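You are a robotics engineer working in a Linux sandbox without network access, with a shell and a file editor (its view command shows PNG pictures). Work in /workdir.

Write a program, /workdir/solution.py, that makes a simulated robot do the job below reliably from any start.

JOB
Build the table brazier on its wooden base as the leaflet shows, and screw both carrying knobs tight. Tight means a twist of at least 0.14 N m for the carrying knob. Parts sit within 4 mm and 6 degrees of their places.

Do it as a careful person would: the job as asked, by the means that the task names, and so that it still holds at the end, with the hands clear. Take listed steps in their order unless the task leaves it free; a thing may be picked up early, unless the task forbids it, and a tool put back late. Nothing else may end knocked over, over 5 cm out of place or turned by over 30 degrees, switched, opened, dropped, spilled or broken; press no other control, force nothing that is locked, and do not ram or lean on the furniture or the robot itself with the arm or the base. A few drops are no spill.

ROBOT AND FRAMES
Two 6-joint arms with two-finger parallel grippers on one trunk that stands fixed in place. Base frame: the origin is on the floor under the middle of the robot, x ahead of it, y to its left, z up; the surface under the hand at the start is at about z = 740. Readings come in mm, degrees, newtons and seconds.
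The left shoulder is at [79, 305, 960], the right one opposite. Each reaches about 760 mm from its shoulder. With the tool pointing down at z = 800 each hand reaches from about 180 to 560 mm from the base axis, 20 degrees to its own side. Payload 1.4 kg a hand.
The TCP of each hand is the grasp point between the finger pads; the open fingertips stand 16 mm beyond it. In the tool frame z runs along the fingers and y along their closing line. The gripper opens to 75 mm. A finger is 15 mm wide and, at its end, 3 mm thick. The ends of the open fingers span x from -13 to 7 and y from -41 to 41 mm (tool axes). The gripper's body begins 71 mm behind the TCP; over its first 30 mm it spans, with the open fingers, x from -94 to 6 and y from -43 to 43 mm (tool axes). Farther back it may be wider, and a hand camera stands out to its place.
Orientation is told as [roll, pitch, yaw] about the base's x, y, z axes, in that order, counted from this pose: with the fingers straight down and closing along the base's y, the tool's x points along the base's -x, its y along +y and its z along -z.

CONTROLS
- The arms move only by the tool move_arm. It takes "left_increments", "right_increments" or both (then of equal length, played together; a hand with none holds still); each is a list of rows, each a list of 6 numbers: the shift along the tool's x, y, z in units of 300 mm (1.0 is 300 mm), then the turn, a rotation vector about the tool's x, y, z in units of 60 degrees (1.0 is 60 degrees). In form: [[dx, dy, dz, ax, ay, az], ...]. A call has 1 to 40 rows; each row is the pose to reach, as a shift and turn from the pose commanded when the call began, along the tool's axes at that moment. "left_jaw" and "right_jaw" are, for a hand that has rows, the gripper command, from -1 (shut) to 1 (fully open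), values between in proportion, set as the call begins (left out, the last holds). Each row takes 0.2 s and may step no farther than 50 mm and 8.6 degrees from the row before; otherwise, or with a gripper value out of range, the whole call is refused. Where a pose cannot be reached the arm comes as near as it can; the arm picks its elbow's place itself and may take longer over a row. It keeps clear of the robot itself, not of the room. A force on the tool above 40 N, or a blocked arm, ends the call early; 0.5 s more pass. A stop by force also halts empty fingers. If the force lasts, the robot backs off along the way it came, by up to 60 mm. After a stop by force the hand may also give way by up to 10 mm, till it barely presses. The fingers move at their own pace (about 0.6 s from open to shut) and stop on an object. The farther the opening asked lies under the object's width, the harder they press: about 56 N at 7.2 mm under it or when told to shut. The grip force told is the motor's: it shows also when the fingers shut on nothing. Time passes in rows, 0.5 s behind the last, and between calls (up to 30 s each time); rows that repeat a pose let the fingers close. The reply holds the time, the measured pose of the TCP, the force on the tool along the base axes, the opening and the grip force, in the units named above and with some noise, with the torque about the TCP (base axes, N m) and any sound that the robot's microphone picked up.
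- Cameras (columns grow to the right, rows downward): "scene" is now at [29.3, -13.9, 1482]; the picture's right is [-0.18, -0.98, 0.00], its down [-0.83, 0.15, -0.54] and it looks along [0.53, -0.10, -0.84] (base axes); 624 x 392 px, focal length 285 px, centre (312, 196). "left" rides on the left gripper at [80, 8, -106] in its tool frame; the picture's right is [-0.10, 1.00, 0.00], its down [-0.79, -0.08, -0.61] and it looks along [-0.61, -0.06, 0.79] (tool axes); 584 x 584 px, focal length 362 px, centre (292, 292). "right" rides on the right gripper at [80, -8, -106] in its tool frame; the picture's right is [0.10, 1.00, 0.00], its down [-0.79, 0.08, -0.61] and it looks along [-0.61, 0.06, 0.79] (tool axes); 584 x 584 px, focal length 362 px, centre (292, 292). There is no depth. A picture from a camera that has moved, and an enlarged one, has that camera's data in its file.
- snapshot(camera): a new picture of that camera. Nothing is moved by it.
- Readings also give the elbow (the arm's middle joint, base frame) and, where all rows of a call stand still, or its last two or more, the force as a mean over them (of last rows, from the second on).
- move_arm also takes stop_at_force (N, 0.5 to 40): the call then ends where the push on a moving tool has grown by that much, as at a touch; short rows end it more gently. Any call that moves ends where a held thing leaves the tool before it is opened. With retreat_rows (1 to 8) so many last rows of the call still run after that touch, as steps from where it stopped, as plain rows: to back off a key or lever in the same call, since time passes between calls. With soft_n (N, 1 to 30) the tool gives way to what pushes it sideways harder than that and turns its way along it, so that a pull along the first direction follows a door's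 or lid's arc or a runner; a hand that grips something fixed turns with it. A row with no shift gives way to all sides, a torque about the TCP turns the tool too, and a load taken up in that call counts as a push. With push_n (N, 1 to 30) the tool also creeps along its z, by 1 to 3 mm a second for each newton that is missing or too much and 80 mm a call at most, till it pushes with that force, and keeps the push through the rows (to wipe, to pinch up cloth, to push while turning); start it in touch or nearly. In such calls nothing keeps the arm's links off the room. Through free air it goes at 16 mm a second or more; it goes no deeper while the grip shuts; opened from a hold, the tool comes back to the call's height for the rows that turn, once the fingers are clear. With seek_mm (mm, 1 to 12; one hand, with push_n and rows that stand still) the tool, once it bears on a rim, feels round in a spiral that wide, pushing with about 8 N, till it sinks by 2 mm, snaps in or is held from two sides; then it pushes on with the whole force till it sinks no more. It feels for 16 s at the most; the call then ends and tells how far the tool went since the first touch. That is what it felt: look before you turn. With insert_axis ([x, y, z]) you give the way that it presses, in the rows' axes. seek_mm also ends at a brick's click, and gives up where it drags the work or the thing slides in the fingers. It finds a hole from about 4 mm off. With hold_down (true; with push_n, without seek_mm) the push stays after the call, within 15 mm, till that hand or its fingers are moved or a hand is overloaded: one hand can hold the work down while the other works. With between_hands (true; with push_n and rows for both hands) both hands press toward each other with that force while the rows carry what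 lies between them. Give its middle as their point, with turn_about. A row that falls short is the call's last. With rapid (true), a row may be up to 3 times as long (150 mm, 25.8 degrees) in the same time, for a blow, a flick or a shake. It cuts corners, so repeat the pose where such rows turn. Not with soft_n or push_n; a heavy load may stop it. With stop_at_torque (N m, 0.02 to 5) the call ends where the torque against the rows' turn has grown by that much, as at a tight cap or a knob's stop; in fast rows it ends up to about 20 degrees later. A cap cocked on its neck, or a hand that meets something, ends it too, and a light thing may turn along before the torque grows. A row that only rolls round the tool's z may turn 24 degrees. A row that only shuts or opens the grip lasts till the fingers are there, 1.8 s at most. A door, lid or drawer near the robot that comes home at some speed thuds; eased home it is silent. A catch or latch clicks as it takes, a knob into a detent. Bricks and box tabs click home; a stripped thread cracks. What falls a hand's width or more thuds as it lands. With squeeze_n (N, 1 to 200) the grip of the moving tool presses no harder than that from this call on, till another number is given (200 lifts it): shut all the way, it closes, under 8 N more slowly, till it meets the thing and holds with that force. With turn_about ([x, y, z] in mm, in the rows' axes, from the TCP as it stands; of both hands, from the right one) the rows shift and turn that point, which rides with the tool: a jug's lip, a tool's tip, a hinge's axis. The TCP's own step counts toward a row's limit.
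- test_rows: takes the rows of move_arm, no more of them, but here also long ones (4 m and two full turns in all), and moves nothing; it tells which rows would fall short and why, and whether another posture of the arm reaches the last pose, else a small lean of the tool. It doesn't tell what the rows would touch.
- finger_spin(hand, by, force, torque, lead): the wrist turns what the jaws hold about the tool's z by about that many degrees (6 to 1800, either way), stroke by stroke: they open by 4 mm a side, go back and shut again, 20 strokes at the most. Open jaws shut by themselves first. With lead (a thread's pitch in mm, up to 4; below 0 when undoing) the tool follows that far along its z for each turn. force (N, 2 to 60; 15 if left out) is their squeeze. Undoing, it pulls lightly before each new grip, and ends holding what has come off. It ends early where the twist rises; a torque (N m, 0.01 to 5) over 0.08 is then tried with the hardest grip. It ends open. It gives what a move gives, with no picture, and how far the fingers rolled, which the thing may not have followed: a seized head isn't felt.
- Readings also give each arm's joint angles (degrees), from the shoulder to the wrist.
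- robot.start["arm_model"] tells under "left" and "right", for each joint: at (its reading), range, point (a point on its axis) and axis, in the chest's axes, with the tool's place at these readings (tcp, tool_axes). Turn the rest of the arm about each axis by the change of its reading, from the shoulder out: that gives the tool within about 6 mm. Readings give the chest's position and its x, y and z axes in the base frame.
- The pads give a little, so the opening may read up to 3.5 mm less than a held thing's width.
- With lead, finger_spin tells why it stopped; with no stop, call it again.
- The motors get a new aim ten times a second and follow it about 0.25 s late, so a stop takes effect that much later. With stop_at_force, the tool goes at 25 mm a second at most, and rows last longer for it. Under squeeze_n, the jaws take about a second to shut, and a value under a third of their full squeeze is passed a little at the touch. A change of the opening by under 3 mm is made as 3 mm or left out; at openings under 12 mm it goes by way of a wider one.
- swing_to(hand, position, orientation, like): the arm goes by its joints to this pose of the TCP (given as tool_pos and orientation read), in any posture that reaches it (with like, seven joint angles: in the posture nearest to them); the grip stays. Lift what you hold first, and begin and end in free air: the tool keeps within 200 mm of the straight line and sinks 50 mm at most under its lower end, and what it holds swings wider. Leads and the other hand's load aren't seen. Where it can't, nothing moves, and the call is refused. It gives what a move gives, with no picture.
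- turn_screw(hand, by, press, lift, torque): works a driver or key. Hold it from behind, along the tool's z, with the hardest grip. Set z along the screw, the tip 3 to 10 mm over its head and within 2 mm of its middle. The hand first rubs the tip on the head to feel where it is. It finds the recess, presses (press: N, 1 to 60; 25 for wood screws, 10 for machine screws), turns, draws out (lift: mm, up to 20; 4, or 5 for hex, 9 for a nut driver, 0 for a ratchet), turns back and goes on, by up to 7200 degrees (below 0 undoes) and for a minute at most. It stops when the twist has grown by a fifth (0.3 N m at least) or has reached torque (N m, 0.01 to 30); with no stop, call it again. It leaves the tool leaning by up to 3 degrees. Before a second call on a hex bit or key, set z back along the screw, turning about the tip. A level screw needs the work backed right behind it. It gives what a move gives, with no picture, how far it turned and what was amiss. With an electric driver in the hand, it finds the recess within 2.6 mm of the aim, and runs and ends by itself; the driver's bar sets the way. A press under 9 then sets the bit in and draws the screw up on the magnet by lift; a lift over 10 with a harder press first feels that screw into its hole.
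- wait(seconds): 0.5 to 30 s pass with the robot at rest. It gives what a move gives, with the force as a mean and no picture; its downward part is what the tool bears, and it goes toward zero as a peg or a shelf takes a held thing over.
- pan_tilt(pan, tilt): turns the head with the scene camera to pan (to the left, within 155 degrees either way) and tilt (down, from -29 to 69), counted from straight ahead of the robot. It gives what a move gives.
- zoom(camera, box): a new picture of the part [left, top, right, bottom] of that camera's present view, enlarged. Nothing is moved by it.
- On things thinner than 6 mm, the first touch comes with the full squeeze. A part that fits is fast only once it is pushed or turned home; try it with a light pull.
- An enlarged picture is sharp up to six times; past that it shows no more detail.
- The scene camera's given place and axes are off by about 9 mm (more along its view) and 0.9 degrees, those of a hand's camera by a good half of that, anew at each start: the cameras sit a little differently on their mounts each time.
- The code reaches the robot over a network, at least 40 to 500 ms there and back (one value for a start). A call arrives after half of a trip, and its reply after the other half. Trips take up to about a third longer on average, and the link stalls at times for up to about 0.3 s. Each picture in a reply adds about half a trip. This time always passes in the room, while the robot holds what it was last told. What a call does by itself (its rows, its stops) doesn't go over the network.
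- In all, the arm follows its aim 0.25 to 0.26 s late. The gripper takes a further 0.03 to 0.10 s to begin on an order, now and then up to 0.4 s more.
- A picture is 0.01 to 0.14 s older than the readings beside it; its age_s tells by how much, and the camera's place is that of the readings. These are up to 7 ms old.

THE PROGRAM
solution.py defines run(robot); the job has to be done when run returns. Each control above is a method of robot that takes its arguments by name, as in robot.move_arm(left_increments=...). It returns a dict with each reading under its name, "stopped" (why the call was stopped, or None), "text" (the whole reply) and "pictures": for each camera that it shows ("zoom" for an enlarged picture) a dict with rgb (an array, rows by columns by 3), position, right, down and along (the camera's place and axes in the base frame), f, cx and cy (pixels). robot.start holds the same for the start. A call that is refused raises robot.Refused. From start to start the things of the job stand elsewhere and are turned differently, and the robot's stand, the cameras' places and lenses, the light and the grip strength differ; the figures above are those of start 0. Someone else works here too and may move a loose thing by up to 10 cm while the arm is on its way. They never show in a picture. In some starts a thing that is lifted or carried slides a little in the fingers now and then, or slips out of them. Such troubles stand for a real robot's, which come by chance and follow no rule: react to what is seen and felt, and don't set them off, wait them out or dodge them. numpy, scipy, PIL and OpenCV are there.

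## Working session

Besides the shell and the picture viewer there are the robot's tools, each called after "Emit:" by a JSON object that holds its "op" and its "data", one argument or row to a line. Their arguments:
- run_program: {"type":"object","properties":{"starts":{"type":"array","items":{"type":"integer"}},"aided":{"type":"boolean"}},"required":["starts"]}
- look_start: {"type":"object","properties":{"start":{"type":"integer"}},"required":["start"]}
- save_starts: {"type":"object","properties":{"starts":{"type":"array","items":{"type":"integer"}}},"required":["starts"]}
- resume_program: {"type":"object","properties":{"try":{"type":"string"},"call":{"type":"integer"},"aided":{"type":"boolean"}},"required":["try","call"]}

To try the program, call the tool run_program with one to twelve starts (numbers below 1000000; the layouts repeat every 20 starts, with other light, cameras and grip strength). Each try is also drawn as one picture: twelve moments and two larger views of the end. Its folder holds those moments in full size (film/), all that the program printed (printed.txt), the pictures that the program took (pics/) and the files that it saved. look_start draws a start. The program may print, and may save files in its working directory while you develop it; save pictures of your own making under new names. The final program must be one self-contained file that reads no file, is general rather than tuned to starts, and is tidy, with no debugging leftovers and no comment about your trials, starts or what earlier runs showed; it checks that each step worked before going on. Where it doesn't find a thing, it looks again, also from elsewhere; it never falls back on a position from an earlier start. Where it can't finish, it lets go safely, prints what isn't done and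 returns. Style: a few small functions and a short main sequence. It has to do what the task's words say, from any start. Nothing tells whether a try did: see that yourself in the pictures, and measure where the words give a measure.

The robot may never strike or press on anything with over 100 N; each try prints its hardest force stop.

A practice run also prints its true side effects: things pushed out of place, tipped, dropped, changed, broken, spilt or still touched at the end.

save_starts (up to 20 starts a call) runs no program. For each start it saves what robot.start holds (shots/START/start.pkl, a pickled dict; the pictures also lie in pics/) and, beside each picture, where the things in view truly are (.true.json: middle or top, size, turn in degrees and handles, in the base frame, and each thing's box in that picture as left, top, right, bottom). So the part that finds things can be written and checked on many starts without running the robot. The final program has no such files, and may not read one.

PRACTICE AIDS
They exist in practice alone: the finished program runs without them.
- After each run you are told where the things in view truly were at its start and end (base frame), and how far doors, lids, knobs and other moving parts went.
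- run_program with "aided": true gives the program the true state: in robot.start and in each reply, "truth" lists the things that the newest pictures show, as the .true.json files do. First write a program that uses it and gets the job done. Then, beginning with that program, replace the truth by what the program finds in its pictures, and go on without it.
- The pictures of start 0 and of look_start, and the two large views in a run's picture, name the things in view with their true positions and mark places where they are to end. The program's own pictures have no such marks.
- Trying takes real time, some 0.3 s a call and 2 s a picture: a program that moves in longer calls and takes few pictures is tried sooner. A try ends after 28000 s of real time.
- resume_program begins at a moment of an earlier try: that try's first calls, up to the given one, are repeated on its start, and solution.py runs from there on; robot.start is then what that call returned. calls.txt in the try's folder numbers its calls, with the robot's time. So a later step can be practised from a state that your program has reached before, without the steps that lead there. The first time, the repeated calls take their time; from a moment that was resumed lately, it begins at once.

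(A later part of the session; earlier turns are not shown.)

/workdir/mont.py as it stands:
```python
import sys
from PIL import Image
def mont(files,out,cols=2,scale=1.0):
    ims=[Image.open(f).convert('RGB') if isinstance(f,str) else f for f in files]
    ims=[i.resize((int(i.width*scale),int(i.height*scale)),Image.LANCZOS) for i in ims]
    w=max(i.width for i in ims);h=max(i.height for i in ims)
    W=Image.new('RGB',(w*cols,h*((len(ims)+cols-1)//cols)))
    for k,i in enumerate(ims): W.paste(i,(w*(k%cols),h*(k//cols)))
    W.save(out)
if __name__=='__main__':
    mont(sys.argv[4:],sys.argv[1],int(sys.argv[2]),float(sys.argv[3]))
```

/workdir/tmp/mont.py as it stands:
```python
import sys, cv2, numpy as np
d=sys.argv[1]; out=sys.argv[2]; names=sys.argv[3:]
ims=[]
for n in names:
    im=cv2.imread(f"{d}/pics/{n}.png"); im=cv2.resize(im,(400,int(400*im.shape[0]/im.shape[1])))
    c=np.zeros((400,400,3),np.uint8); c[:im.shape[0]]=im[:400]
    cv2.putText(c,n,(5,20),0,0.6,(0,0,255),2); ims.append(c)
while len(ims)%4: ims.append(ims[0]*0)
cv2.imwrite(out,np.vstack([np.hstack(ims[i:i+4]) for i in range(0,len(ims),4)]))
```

```bash
cd /workdir && for s in 82 101 84; do echo == $s; cat runs/045_start$s/printed.txt; ls runs/045_start$s/pics | grep png | sort -n | sed 's/.png//' | tr '\n' ' ' | sed 's/[0-9]*_zoom /z/g'; echo; done; cat src/hooks.py; cat src/c_fitting.py
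```

```text
== 82
Setback: the firebrick is not where it was expected
Setback: a firebrick does not go into its place
Setback: something is in the way of the left hand
Setback: the left arm stopped: stopped in row 1 (left hand): the held thing left the tool; the commanded pose is now the measured one
The brazier is built and both knobs are tight.
000_left 000_right 000_scene 004_left 006_left 008_left 011_left 015_right 017_right 019_right 022_right 024_scene zzzzzzzzz037_left 040_left 043_left 046_left 051_right 054_right 057_right 060_right 066_left 068_left 079_left 086_left 091_right 093_right 103_scene zzzzzzzzzz118_right 120_right 130_right 138_right 143_left 145_left 155_left 163_left 166_left 176_right 189_left 192_right 197_left 199_left 209_left 215_left 229_left 233_left 235_left 244_left 252_left 261_left 270_left 279_left 287_left 294_left 303_left 319_left 323_right 325_right 334_right 342_right 356_right 360_right 362_right 372_right 374_right 384_right 391_right 407_right 415_right 431_right 438_right 449_right 455_right 465_right 476_right 482_right 491_right 500_right 514_right 524_right 533_right 549_right 555_right 558_scene zzzzzz567_right 569_right 578_right 583_right 594_right 600_right 608_right 620_right 625_left 627_left 638_left 643_left 654_left 657_left 659_left 669_left 675_left 686_left 694_left 704_left 716_left 728_left 739_left 751_left 766_left 776_left 784_left 790_left 799_left 807_left 814_left 829_scene zzzzz837_left 839_left 849_left 856_left 867_left 871_left 873_left 890_scene zzzzzz899_left 901_left 913_left 917_left 934_left 937_left 939_left 950_left 956_left 971_left 976_right 978_right 988_right 992_right 1002_right 1005_right 1007_right 1017_right 1021_right 1031_right 1034_right 1036_right 1050_right 1060_right 1075_right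 1078_right 1080_right 1089_right 1095_right 1110_right 1113_right 1116_right 1127_right 1133_right 1147_right 1151_right 1153_right 1166_right 1177_right 1187_right 1190_scene z1194_right 1198_right 1210_scene z1214_left 1216_left 1224_left 1228_left 1237_left 1240_left 1243_left 1416_left 1420_right 1422_right 1430_right 1440_right 1450_right 1453_right 1457_right 1627_right 1631_scene z
== 101
Setback: a side plate is not on the base
Setback: a side plate is not on the base
The brazier is built and both knobs are tight.
000_left 000_right 000_scene 003_left 006_left 008_left 010_left 014_right 016_right 019_right 021_right 023_scene zzzzzzzzz036_left 039_left 042_left 045_left 050_right 053_right 056_right 059_right 065_left 067_left 078_left 086_left 090_left 092_left 103_left 110_left 115_right 118_right 127_right 134_right 138_left 146_right 160_left 163_right 168_left 170_left 180_left 185_left 195_left 199_left 201_left 210_left 215_left 227_left 239_left 254_left 259_right 261_right 271_right 275_right 288_right 296_right 308_right 313_right 315_right 326_right 330_right 340_right 345_left 347_left 360_left 366_left 376_left 379_left 382_left 394_left 398_left 410_left 413_left 415_left 429_left 435_left 450_left 466_left 474_scene zzzzzz483_left 493_left 496_left 499_left 513_left 520_left 538_left 546_scene zzzzzz555_right 557_right 568_right 572_right 581_right 585_right 587_right 598_right 604_right 614_right 617_right 619_right 629_right 635_right 644_right 647_right 649_right 659_right 666_right 676_right 679_right 681_right 690_right 697_right 705_right 708_right 710_right 721_right 723_right 732_right 735_scene z739_right 746_right 760_scene z764_left 766_left 774_left 778_left 788_left 800_left 803_left 807_left 970_left 974_right 976_right 984_right 987_right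 1000_right 1009_right 1026_right 1029_right 1033_right 1211_right 1214_scene z1218_left 1228_left 
== 84
Setback: the firebrick is not where it was expected
The brazier is built and both knobs are tight.
000_left 000_right 000_scene 003_left 006_left 008_left 010_left 014_right 016_right 019_right 021_right 023_scene zzzzzzzzz036_left 039_left 042_left 045_left 050_right 052_right 055_right 058_right 064_left 066_left 078_left 085_left 091_right 093_right 104_right 113_right 118_left 120_left 130_left 137_left 142_right 144_right 153_right 159_right 163_left 171_right 187_left 190_right 195_left 197_left 207_left 211_left 222_left 227_left 235_scene zzzzzzzzz247_left 249_left 261_left 268_left 278_left 283_right 285_right 295_right 301_right 316_right 320_right 322_right 331_right 340_right 351_right 356_left 358_left 370_left 375_left 386_left 389_left 392_left 402_left 408_left 422_left 425_left 427_left 442_left 449_left 466_left 470_left 481_left 484_left 486_left 498_left 503_left 523_left 528_right 530_right 541_right 545_right 562_right 565_right 567_right 578_right 582_right 598_right 601_right 603_right 613_right 620_right 629_right 632_right 634_right 650_right 657_right 671_right 674_right 676_right 692_right 695_right 704_right 707_right 709_right 722_right 728_right 736_right 739_scene z743_right 749_right 763_right 767_right 779_scene z783_left 785_left 794_left 802_left 815_left 818_left 822_left 971_left 976_right 978_right 986_right 996_right 1007_right 1010_right 1013_right 1265_right 1268_scene z1272_left 1282_left 


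# ================= development hooks (not part of the final program)
import pickle, time, traceback, functools
from PIL import Image
np.set_printoptions(precision=1, suppress=True, linewidth=200)
_LOG = open("log.txt", "w"); _S = dict(calls=0, t=0, pic=0, world=None, fit=0, truth={})
import builtins
def log(*a): builtins.print(f"[{_S['calls']} {_S['t']:.0f}]", *a, file=_LOG, flush=True)
class _Robot:
    def __init__(s, r): s._r = r; s.start = r.start; s.Refused = r.Refused
    def __getattr__(s, k):
        f = getattr(s._r, k)
        def call(**kw):
            r = f(**kw); _S["calls"] += 1; _S["t"] = r.get("time_s", _S["t"]); _S["reply"] = r
            if k == "swing_to": log("SWING", kw["hand"], np.subtract(r[kw["hand"] + "_tool_pos"], kw["position"]), r[kw["hand"] + "_wrist_force"])
            if r.get("stopped"): log("STOP", r["stopped"])
            for l in r["text"].split("\n"):
                if any(w in l for w in ("sound", "heard", "thud", "click", "crack", "short", "slip")): log("TEXT", l[:200])
            if r.get("truth"): _S["truth"] = r["truth"]
            return r
        return call
_vinit = View.__init__
def _vi(self, picture, arm=None): _vinit(self, picture, arm); self.rgb = picture["rgb"]; self.n = _S["calls"]
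View.__init__ = _vi
_fit = fit
def fit(view, shape, M, cov, mask, screen=None):
    t = time.process_time(); r = _fit(view, shape, M, cov, mask, screen); _S["fit"] += 1
    line = Outline(view, shape, r[0], mask, screen)
    im = np.uint8(255 * np.clip(view.rgb / 255 * 1.3, 0, 1) ** .8); im[mask > 0] = im[mask > 0] * (.7, .7, 1)
    for p in Outline(view, shape, M, mask, screen).uv[::3]: im[pixel(mask, p)] = (255, 0, 0)
    for p in line.uv: im[pixel(mask, p)] = (0, 255, 0)
    cv2.putText(im, f"{_S['fit']} {r[2]:.2f}", (4, 16), 0, .6, (255, 255, 0), 1)
    if SAVE: Image.fromarray(im).save(f"f{_S['fit']:03d}.jpg", quality=88)
    log(f"   fit {_S['fit']} n={len(shape.solids)} share {r[2]:.2f} w {line.weight.sum():.0f} d", between(M, r[0]), "sd", np.sqrt(np.diag(r[1])), f"{time.process_time() - t:.1f}s")
    return r
SAVE = True
def _name(a): return a.name if hasattr(a, "name") else (np.r_[a[:3, 3], yaw_of(a)].round() if getattr(a, "shape", 0) == (4, 4) else round(a, 1) if isinstance(a, (int, float)) else "")
def _wrap(f, after=None):
    @functools.wraps(f)
    def g(*a, **k):
        log(f.__name__, *[_name(x) for x in a])
        try: r = f(*a, **k)
        except Trouble as e: log("  TROUBLE in", f.__name__, e); raise
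        if after: log("  ->", f.__name__, *after(r, *a))
        return r
    return g
import sys, types, zlib, base64, io, copyreg
class _P(pickle.Pickler):
    def persistent_id(s, o):
        if isinstance(o, type) and o.__name__ in ("World", "Arm", "Body", "Part", "Shape", "View"): return o.__name__
        if isinstance(o, _Robot): return "robot"
        if isinstance(o, View): return "none"
class _U(pickle.Unpickler):
    def persistent_load(s, k): return _S["robot"] if k == "robot" else None if k == "none" else globals()[k]
def _save(tag):
    b = io.BytesIO(); _P(b, 1).dump(_S["world"])
    open(f"state_{_S['calls']}.pkl", "wb").write(zlib.compress(b.getvalue())); log("CHECKPOINT", tag, _S["calls"])
def _load(robot, blob, calls):
    _S["robot"] = robot; _S["calls"] = calls
    w = _S["world"] = _U(io.BytesIO(zlib.decompress(base64.b64decode(blob)))).load()
    for a in w.arms.values():
        a.__dict__.setdefault("adrift", False); robot and a.note(robot.start)
    for p in w.bodies:
        p.__dict__.setdefault("lost", None)
        if "fallen" not in p.__dict__:
            p.fallen = None; p.__dict__.setdefault("source", None)
            if p.holder is None: p.rel = np.eye(4)
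    return w
_settle = Arm.settle
def _st(self, T, tolerance=1.0, points=((0, 0, 0),), step=15.0):
    n = _S["calls"]; _settle(self, T, tolerance, points, step)
    log(f"   settle {_S['calls'] - n} err", between(T, self.pose), "bias", self.bias, "q", self.angles(T).round())
Arm.settle = _st
_winit = World.__init__
def _wi(self, robot): _winit(self, robot); _S["world"] = self
World.__init__ = _wi
find = _wrap(find, lambda r, w, b, *a: [r, _name(w.pose(b))])
_ff = lambda r, w, b: [r, move(w.pose(b), b.middle), round(yaw_of(w.pose(b))), round(lean_of(w.pose(b))), getattr(w, "dbg", 0) * 100]
find_fallen = _wrap(find_fallen, _ff); find_fallen_bar = _wrap(find_fallen_bar, _ff); find_seated = _wrap(find_seated, lambda r, w, b: [r]); survey = _wrap(survey); table_edges = _wrap(table_edges, lambda r, w: [np.array(r)])
calibrate = _wrap(calibrate, lambda r, w, a: [w.x[a.slot], np.sqrt(np.diag(w.cov))[a.slot], between(a.told_mount, a.mount)])
pick = _wrap(pick, lambda r, w, a, *_: [a.width, between(DOWN, a.load.rel)])
set_down = _wrap(set_down); slide = _wrap(slide, lambda r, w, b, *a: [_name(w.pose(b))]); bring_rack = _wrap(bring_rack)
lower = _wrap(lower, lambda r, a, b, p, *_: [round(r, 1), between(b @ p, a.pose @ a.load.rel), "aim", p[:2, 3]])
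insert = _wrap(insert)
_mount = _wrap(mount, lambda r, w, p: [min((between(p.place @ S, p.rel) for S in p.turns), key=norm)])
def mount(w, p): _save(p.name); return _mount(w, p)
_tighten = _wrap(tighten, lambda r, w, p: [r, between(p.place, p.rel)])
def tighten(w, p): _save("tighten"); return _tighten(w, p)
centre_bar = _wrap(centre_bar); turn_upright = _wrap(turn_upright); put_back = _wrap(put_back)
_recover = _wrap(free_hands)
def free_hands(w):
    _save("recover"); _S["recovers"] = _S.get("recovers", 0) + 1
    if _S["recovers"] > MAXREC: raise KeyboardInterrupt("too many setbacks")
    return _recover(w)
MAXREC = 4
_bring_base = bring_base
def bring_base(w): _save("bring_base"); return _bring_base(w)
_return_racks = _wrap(return_racks)
def return_racks(w): _save("return_racks"); return _return_racks(w)
is_tight = _wrap(is_tight, lambda r, a, idle: [r, "lag", round(roll_lag(a), 2), "T", a.torque, "idle", idle.round(2).tolist(), a.width])
crooked_bars = _wrap(crooked_bars, lambda r, w, t: [len(r), np.array([b.rel[:3, 3] - b.place[:3, 3] for b in parts_of(w, BAR)]).T.round(1).tolist()])
_follow = Arm.follow
def _fo(self, poses, opening=None):
    _follow(self, poses, opening)
    if opening == 29.7: log("   stroke", round(roll_lag(self), 2), self.torque, self.width, _S["reply"][self.name + "_grip_force"], round(yaw_of(poses[0] @ DOWN)), round(yaw_of(poses[-1] @ DOWN)))
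Arm.follow = _fo
_print = print
def print(*a, **k):
    _print(*a, **k)
    if "file" not in k: log("PRINT", *a)
_run = run
def run(robot):
    robot = _Robot(robot)
    try: RESUME(_load(robot, BLOB, CALLS)) if "RESUME" in globals() else _run(robot)
    except (Exception, KeyboardInterrupt): traceback.print_exc(limit=-3); log(traceback.format_exc())
    log("cpu", time.process_time())
# ---------------------------------------------------------------- fitting a shape to a picture

EDGE = 3.2


def edge_strength(across, along, tint):
    if any(tint):
        return np.maximum(0, -across @ np.float32(tint) - 0.7 * np.abs(along @ np.float32(tint)))
    return np.sqrt(np.maximum(0, (across * across - along * along) @ np.ones(3, np.float32)))


def pixel(image, uv):
    h, w = image.shape[-2:]
    return np.clip(uv[..., 1] + 0.5, 0, h - 1).astype(int), np.clip(uv[..., 0] + 0.5, 0, w - 1).astype(int)


def heading(normal):
    """Which of 16 directions an edge faces."""
    return np.rint(np.arctan2(normal[..., 1], normal[..., 0]) * 8 / np.pi).astype(int) % 16


class View:
    """A picture as brightness, warmth and greenness, with a mask of what the robot hides."""

    def __init__(self, picture, arm=None):
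        self.arm, self.f = arm, picture["f"]
        self.centre = np.array([picture["cx"], picture["cy"]]) - 0.5
        u, _, vt = np.linalg.svd(np.array([picture[k] for k in ("right", "down", "along")]).T)
        self.told = pose(picture["position"], u @ vt)
        r, g, b = cv2.GaussianBlur(np.float32(picture["rgb"]), (0, 0), 0.7).transpose(2, 0, 1)
        light = (r + g + b) / 3 + 6
        self.tone = np.dstack([light, (r - b) / light, (g - (r + b) / 2) / light])
        gradient = np.stack([cv2.Sobel(self.tone, cv2.CV_32F, 1 - k, k) for k in (0, 1)])
        gradient[..., 1:] *= light[..., None]
        grain = np.maximum(1.5 * np.median(np.abs(gradient[:, ::3, ::3]), axis=(0, 1, 2)), 2)
        self.gradient = gradient / np.float32(grain)
        self.mask = np.pad(np.zeros(np.array(light.shape) - 8, np.uint8), 4, constant_values=1)
        self.maps = {}

    def project(self, points):
        return points[..., :2] / np.maximum(points[..., 2:], 1) * self.f + self.centre

    def covered(self, solids, M, border=5):
        """The mask with these solids, at pose M before the camera, added to it."""
        mask = self.mask.copy()
        for corners in solids:
            points = move(M, corners)
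            hull = cv2.convexHull(self.project(points).clip(-2e4, 2e4).astype(np.int32))
            cv2.fillConvexPoly(mask, hull, 1)
            cv2.polylines(mask, [hull], True, 1, 2 * border + 1)
        return mask

    def edge_distances(self, tint):
        """For 16 directions, each pixel's distance from the nearest edge that faces that way."""
        if tint not in self.maps:
            maps = []
            for angle in np.arange(8) * np.pi / 8:
                c, s = np.float32([np.cos(angle), np.sin(angle)])
                kernel = np.zeros((7, 7), np.float32)
                for k in range(-3, 4):
                    kernel[3 + round(k * c), 3 - round(k * s)] += 1 / 7
                across, along = (cv2.filter2D(self.gradient[0] * p + self.gradient[1] * q, -1, kernel)
                                 for p, q in ((c, s), (-s, c)))
                step = np.array([round(s * 1.2), round(c * 1.2)])
                for sign in (1, -1) if any(tint) else (1,):
                    r = edge_strength(sign * across, along, tint)
                    edge = (r > EDGE) & (r >= np.roll(r, step, (0, 1))) & (r >= np.roll(r, -step, (0, 1)))
                    maps.append(np.uint8(cv2.distanceTransform(np.uint8(~edge), cv2.DIST_L2, 3).clip(0, 250)))
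            self.maps[tint] = np.array(maps[::2] + maps[1::2] if any(tint) else maps + maps)
        return self.maps[tint]


class Outline:
    """The edge samples of a shape at pose M that the camera sees past a screen of other solids."""

    def __init__(self, view, shape, M, mask, screen):
        e, eye = shape.edges, inv(M)[:3, 3]
        facing1, facing2 = (((eye - e["at"]) * e[face]).sum(1) > 0 for face in ("face1", "face2"))
        rim, crease = facing1 != facing2, facing1 & ((e["face1"] * e["face2"]).sum(1) < 0.8)
        X = move(M, e["at"])
        k = np.flatnonzero((rim | crease) & (X[:, 2] > 15) & (mask[pixel(mask, view.project(X))] == 0))
        k = k[~shape.hides(eye, e["at"][k])]
        if screen:
            k = k[~screen.hides(eye, e["at"][k])]
        e, X, rim = e[k], X[k], rim[k]
        self.view, self.at, self.uv, self.tint = view, e["at"], view.project(X), e["tint"] * rim[:, None]
        along = view.project(X + e["along"] @ M[:3, :3].T) - self.uv
        length = norm(along, axis=1) + 1e-9
        normal = along[:, ::-1] * (1, -1) / length[:, None]
        outward = view.project(X + 0.1 * (e["face1"] + e["face2"]) @ M[:3, :3].T) - self.uv
        self.normal = normal * np.where((outward * normal).sum(1) < 0, -1, 1)[:, None]
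        scale = view.f / X[:, 2]
        self.weight = (e["weight"] * np.minimum(1, 1.3 * length / scale) * np.minimum(1, scale)
                       * np.where(rim, 1, 0.5) * (1 + self.tint.any(1)))
        g = np.c_[self.normal, -(self.normal * X[:, :2]).sum(1) / X[:, 2]] * scale[:, None]
        self.slope = np.c_[g @ M[:3, :3], np.radians(np.cross(X - M[:3, 3], g)) @ M[:3, :3]]

    def scan(self, reach):
        """Offsets and strengths of the picture's edges across each sample."""
        offsets = np.arange(-reach, reach + 0.25, 0.5)
        normal = np.float32(self.normal)
        tangent = normal[:, ::-1] * np.float32([1, -1])
        lines = [np.float32((self.uv + tangent * k)[:, None] + normal[:, None] * offsets[:, None])
                 for k in range(-3, 4)]
        gx, gy = (sum(cv2.remap(g, p, None, cv2.INTER_CUBIC) for p in lines) / 7 for g in self.view.gradient)
        across, along = (gx * d[:, :1, None] + gy * d[:, 1:, None] for d in (normal, tangent))
        r = np.zeros(across.shape[:2])
        for tint in np.unique(self.tint, axis=0):
            k = (self.tint == tint).all(1)
            r[k] = edge_strength(across[k], along[k], tint)
        peak = r == maximum_filter1d(r, 3, axis=1)
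        peak[:, [0, -1]] = False
        before, after = np.roll(r, 1, 1), np.roll(r, -1, 1)
        fraction = np.clip(0.5 * (after - before) / np.maximum(2 * r - before - after, 1e-9), -0.5, 0.5)
        strength = peak * r ** 4 / (r ** 4 + EDGE ** 4) * np.sqrt(r / (maximum_filter1d(r, 11, axis=1) + 1e-9))
        return offsets + 0.5 * fraction, strength


def guesses(view, shape, M, cov, mask, screen):
    """The best few of many random poses round M, by the outline's distance from edges."""
    line = Outline(view, shape, M, 0 * mask, screen)
    J = line.slope[mask[pixel(mask, line.uv)] == 0]
    blur = np.median(np.sqrt(((J @ cov) * J).sum(1))) if len(J) > 2 else 0
    if cov[0, 0] > 30 * cov[1, 1]:
        return [M @ shift(x) for x in np.linspace(-2.4, 2.4, 13) * np.sqrt(cov[0, 0])]
    if blur < 1.2:
        return [M]
    rng = np.random.default_rng(0)
    near = line.weight * (np.abs(line.uv - np.array(mask.shape[::-1]) / 2) < 380).all(1)
    k = rng.choice(len(near), 300, p=near / near.sum())
    tints, kind = np.unique(line.tint[k], axis=0, return_inverse=True)
    maps = np.concatenate([view.edge_distances(tuple(t)) for t in tints])
    maps[:, mask > 0] = 255
    layer = kind.ravel() * 16 + heading(line.normal[k])
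    root = np.linalg.cholesky(cov)
    metric, Z = root.T @ J.T @ J @ root / len(J), np.zeros((1, 6))
    for i, width in enumerate(np.geomspace(max(blur / 2.5, 1.5), 1.2, 7)):
        narrowed = np.linalg.inv(np.eye(6) + metric / (1.5 * width) ** 2)
        step = 0.8 * np.linalg.cholesky(narrowed) if i else 1.3 * np.eye(6)
        Z = np.r_[Z, Z[rng.integers(len(Z), size=1500)] + rng.normal(size=(1500, 6)) @ step.T]
        x = Z @ root.T
        points = line.at[k] @ Rotation.from_rotvec(-x[:, 3:], degrees=True).as_matrix() + x[:, None, :3]
        distance = maps[(layer, *pixel(mask, view.project(move(M, points))))]
        reward = np.exp(-0.5 * (np.arange(256) / width) ** 2)
        reward[255] = reward[distance].sum() / max(1, (distance < 255).sum())
        score = 80 * reward[distance].sum(1) / max(30, (distance < 255).sum(1).mean()) - 0.5 * (Z * Z).sum(1)
        ranked, Z = Z[np.argsort(-score)[:400]], np.zeros((0, 6))
        for z in ranked:
            if len(Z) < 30 and ((((Z - z) @ metric) * (Z - z)).sum(1) > width ** 2).all():
                Z = np.r_[Z, [z]]
    return [M @ twist(root @ z) for z in Z[:3]]


def refine(view, shape, M, expected, cov, mask, screen):
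    """Draws the outline onto the nearest edges; gives score, pose, covariance and share matched."""
    known = np.linalg.inv(cov)
    for widths in ((2, 2, 1.5, 1.5, 1.2), (1.2, 1, 1), (0.8, 0.8, 0.8)):
        line = Outline(view, shape, M, mask, screen)
        if line.weight.sum() < 8:
            return -np.inf, expected, cov, 0.0
        offset, strength = line.scan(3 * widths[0] + 1)
        J, prior, x = line.slope, between(M, expected), np.zeros(6)
        for width in widths:
            pull = strength * np.exp(-0.5 * ((offset - (J @ x)[:, None]) / width) ** 2)
            total = pull.sum(1) + 1e-9
            matched = line.weight * total / (total + 0.3)
            weighted = J.T * matched / (6 * width ** 2)
            information = weighted @ J + known
            x = np.linalg.solve(information, weighted @ ((pull * offset).sum(1) / total) + known @ prior)
        M = M @ twist(x)
    share = matched.sum() / line.weight.sum()
    return 100 * share - 0.5 * (x - prior) @ known @ (x - prior), M, np.linalg.inv(information), share


def fit(view, shape, M, cov, mask, screen=None):
    """Pose before the camera, its covariance and the share of the outline found, for a shape expected at M."""
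    results = [refine(view, shape, G, M, cov, mask, screen) for G in guesses(view, shape, M, cov, mask, screen)]
    return max(results, key=lambda result: result[0])[1:]
```

```bash
cd /workdir && python tmp/mont.py runs/045_start82 tmp/m82a.png 091_right 093_right 360_right 362_right 372_right 374_right 384_right 431_right 549_right 555_right 567_right 578_right && python tmp/mont.py runs/045_start82 tmp/m82b.png 657_left 659_left 669_left 675_left 686_left 739_left 807_left 814_left 837_left 867_left 873_left 890_scene && python tmp/mont.py runs/045_start101 tmp/m101a.png 413_left 415_left 429_left 435_left 450_left 466_left 483_left 493_left 499_left 513_left 520_left 538_left
```

```text
(no output)
```

View /workdir/tmp/m82a.png

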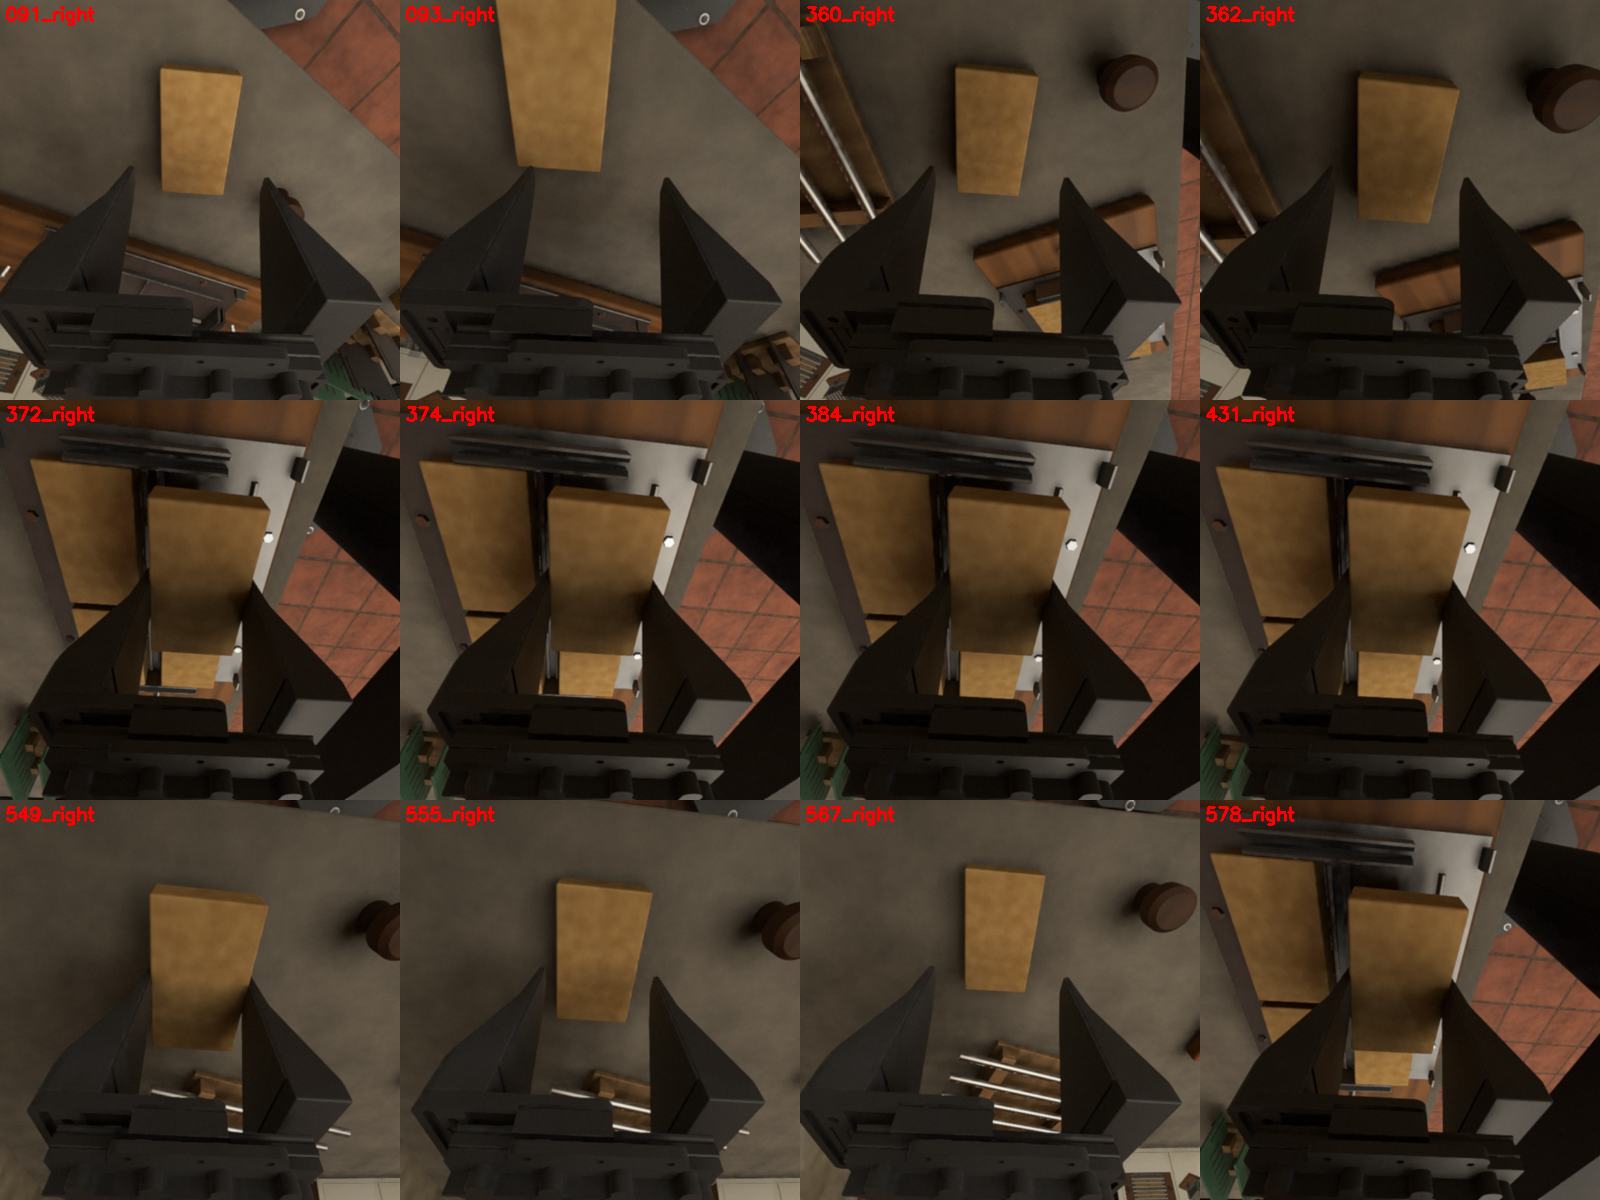

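View /workdir/tmp/m82b.png

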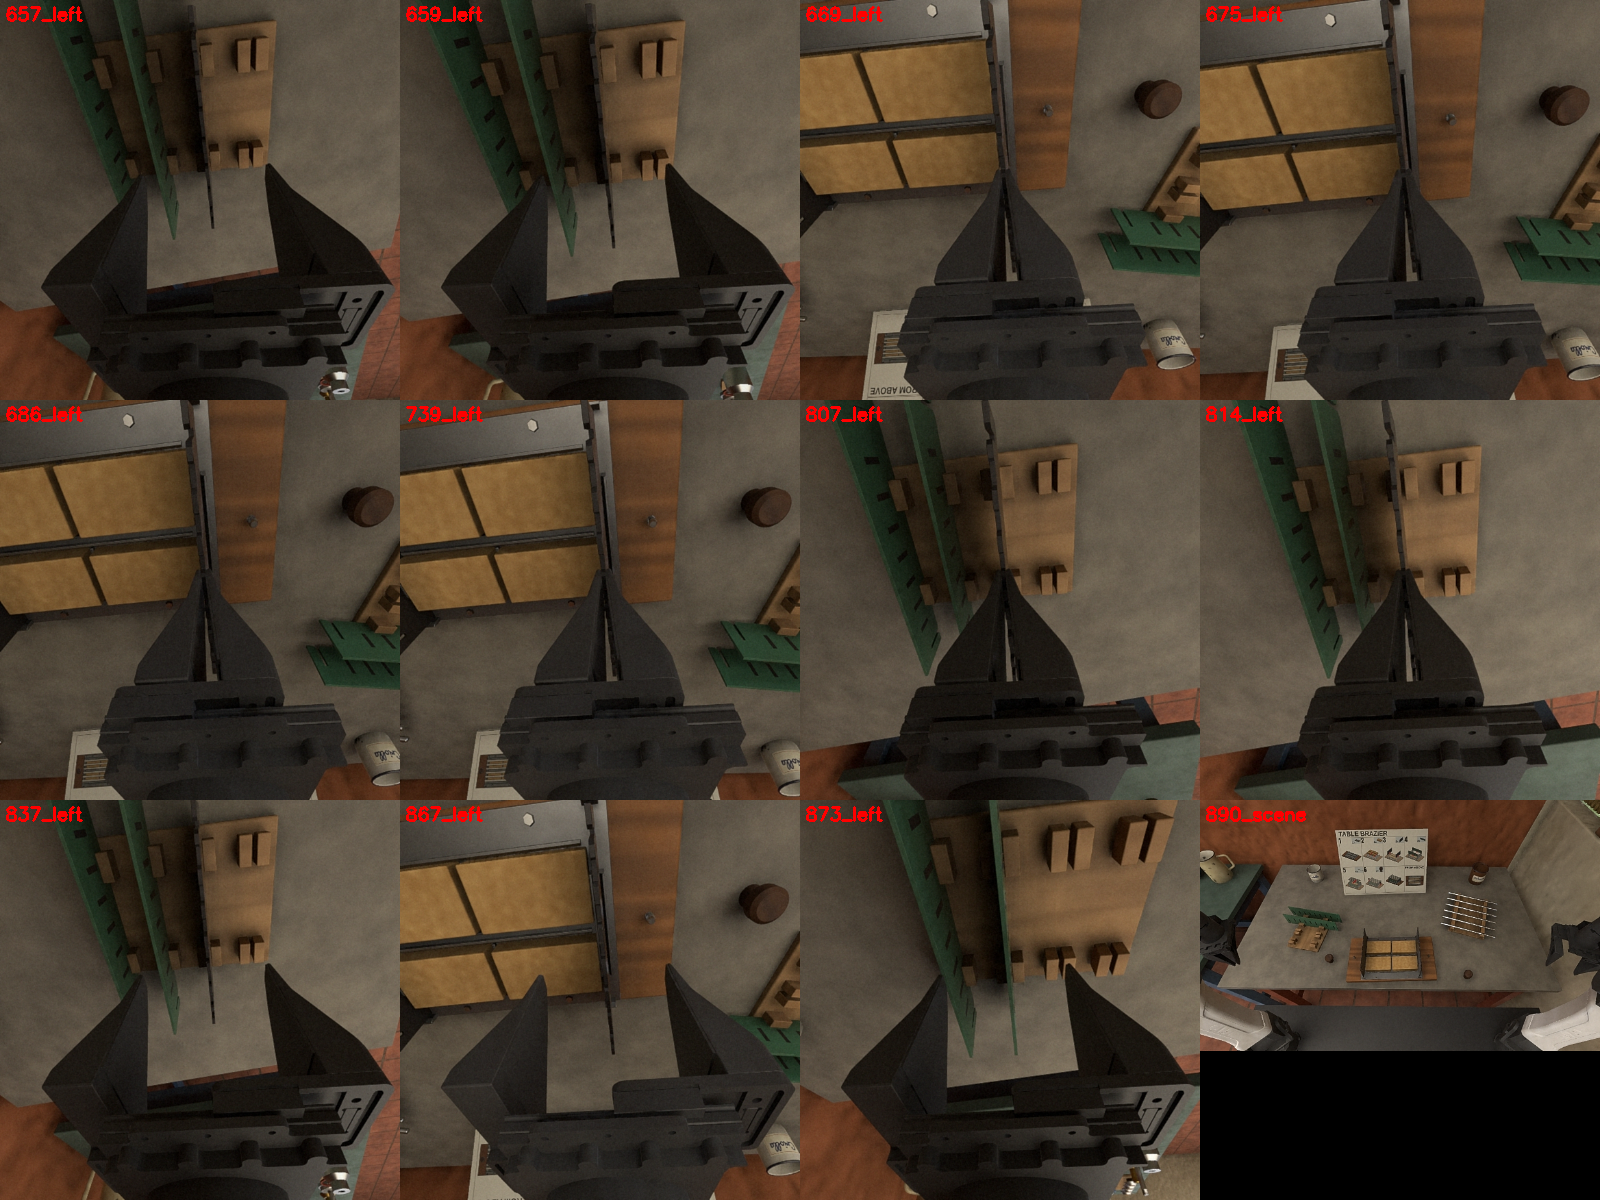

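View /workdir/tmp/m101a.png

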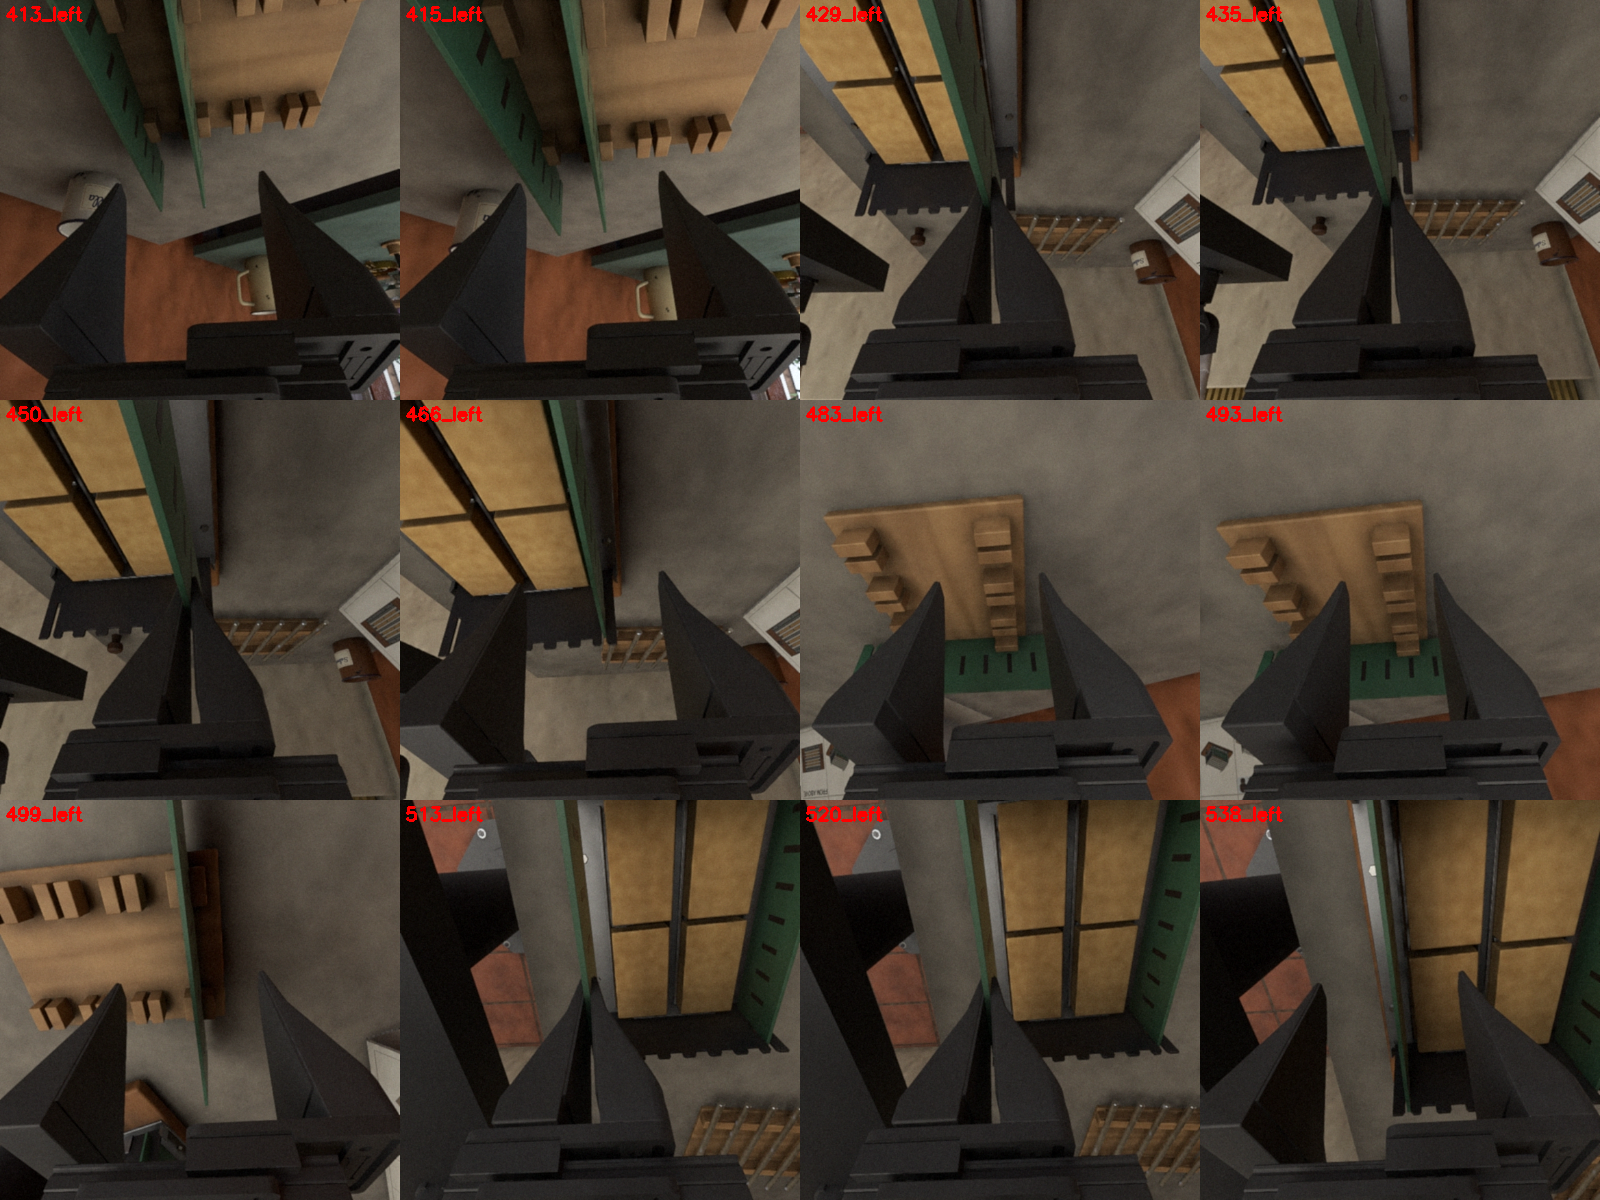

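```bash
cd /workdir && cat tmp/ed.py && cat tmp/drop.py && cat resume.py && cat dev/load.py && cat src/build.sh && grep -n "upturned" src/*.py dev/*.py
```

```text
def sub(f,a,b,n=1):
    s=open('/workdir/src/'+f).read(); assert s.count(a)>=1,(f,a); open('/workdir/src/'+f,'w').write(s.replace(a,b) if n==0 else s.replace(a,b,n))
def cut(f,a,b,new):
    s=open('/workdir/src/'+f).read(); i=s.index(a); j=s.index(b,i) if b else len(s); open('/workdir/src/'+f,'w').write(s[:i]+new+s[j:])
def drop_on_way(w, part, f):
    places = [part.place @ S for S in HALF_TURNS[:1 if part.name == KNOB else 2]]
    arm = fetch(w, part, [w.pose(w.base) @ place for place in places])
    place = handiest(w, arm, w.base, places)
    got = []; real = arm.follow
    arm.follow = lambda poses, opening=None: got.extend(poses)
    arm.travel(w.pose(w.base) @ way_in(part, place, part.rise + 18) @ inv(part.rel))
    del arm.follow
    k = int(f * (len(got) - 2))
    if k: arm.follow(got[:k])
    at = (arm.pose @ part.rel)[:3, 3]
    with suppress(Trouble): arm.follow(got[k:k + 3], arm.width + 8)
    log("DROPPED", part.name, f, "of", len(got), "rows at", at)
    return arm
def show(w, name):
    w.look_over()
    for t in _S["truth"]:
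        if name in t["name"]: log("TRUE", t["name"], t["centre"], t["yaw"], t.get("tilt"))
def trial(w, part, f):
    try: drop_on_way(w, part, f)
    except Trouble as e: log("SETBACK before drop", e)
    for k in range(3):
        try:
            _save("trial"); _recover(w); show(w, part.name.split()[-1]); survey(w)
            for knob in loose_parts(w, KNOB):
                if knob.upturned: turn_upright(w, knob)
            if not part.done: mount(w, part)
            part.done = True; log("RECOVERED", k); return
        except Trouble as e: log("SETBACK", e)
    raise Trouble("gave up")
# usage: resume.py RUNDIR CALL [file_with_RESUME]
import sys,glob,base64,subprocess
d=f'/workdir/runs/{sys.argv[1]}'
subprocess.run(['/workdir/src/build.sh','hooks.py'])
blob=base64.b64encode(open(f'{d}/state_{sys.argv[2]}.pkl','rb').read()).decode()
code=open(sys.argv[3]).read() if len(sys.argv)>3 else 'def RESUME(w): carry_on(w)\n'
open('/workdir/solution.py','a').write(f'\nCALLS={sys.argv[2]}\n'+code+f'\nBLOB="{blob}"\n')
print(d.split('/')[-1],len(blob))
import sys,os,json,glob,base64,re,numpy as np
from PIL import Image
os.makedirs('/tmp/o',exist_ok=True); os.chdir('/tmp/o'); sys.path.insert(0,'/workdir')
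import solution as S
S.SAVE=False
def state(run,call): return S._load(None,base64.b64encode(open(f'/workdir/runs/{run}/state_{call}.pkl','rb').read()),call)
def pic(f):
    p=json.load(open(f[:-4]+'.json')); p['rgb']=np.array(Image.open(f).convert('RGB')); return p
def pics(run,kind): return sorted(glob.glob(f'/workdir/runs/{run}/pics/*_{kind}.png'),key=lambda f:int(os.path.basename(f).split('_')[0]))
def checkpoints(run,tag): return [int(m) for m in re.findall(rf'CHECKPOINT {tag} (\d+)',open(f'/workdir/runs/{run}/log.txt').read())]
#!/bin/sh
cd /workdir/src; cat [a-g]_*.py "$@" > ../solution.py; python -m py_compile ../solution.py
src/e_search.py:60:    for upturned in (False, True):
src/e_search.py:61:        knob.stand(upturned)
src/e_search.py:62:        shares[upturned] = fit(view, knob.shape, M, spread(8, 8, 1, 0.1, 0.1, 0.1), view.mask)[2]
src/f_steps.py:19:        self.width, self.upturned, self.done = size[1], False, False
src/f_steps.py:26:    def stand(self, upturned):
src/f_steps.py:28:        if upturned != self.upturned:
src/f_steps.py:29:            self.shape, self.upturned = self.shape.placed(shift(z=37) @ turn("x", 180)), upturned
src/f_steps.py:30:            self.width, self.grip = (22, 39) if upturned else (32, 36)
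src/f_steps.py:80:        for part, (slot, upturned) in zip(parts, [(other.slot, other.upturned) for other in leftmost_first]):
src/f_steps.py:82:            part.stand(upturned)
src/f_steps.py:302:    knob.stand(upturned=False)
src/g_build.py:200:        if knob.upturned:
```

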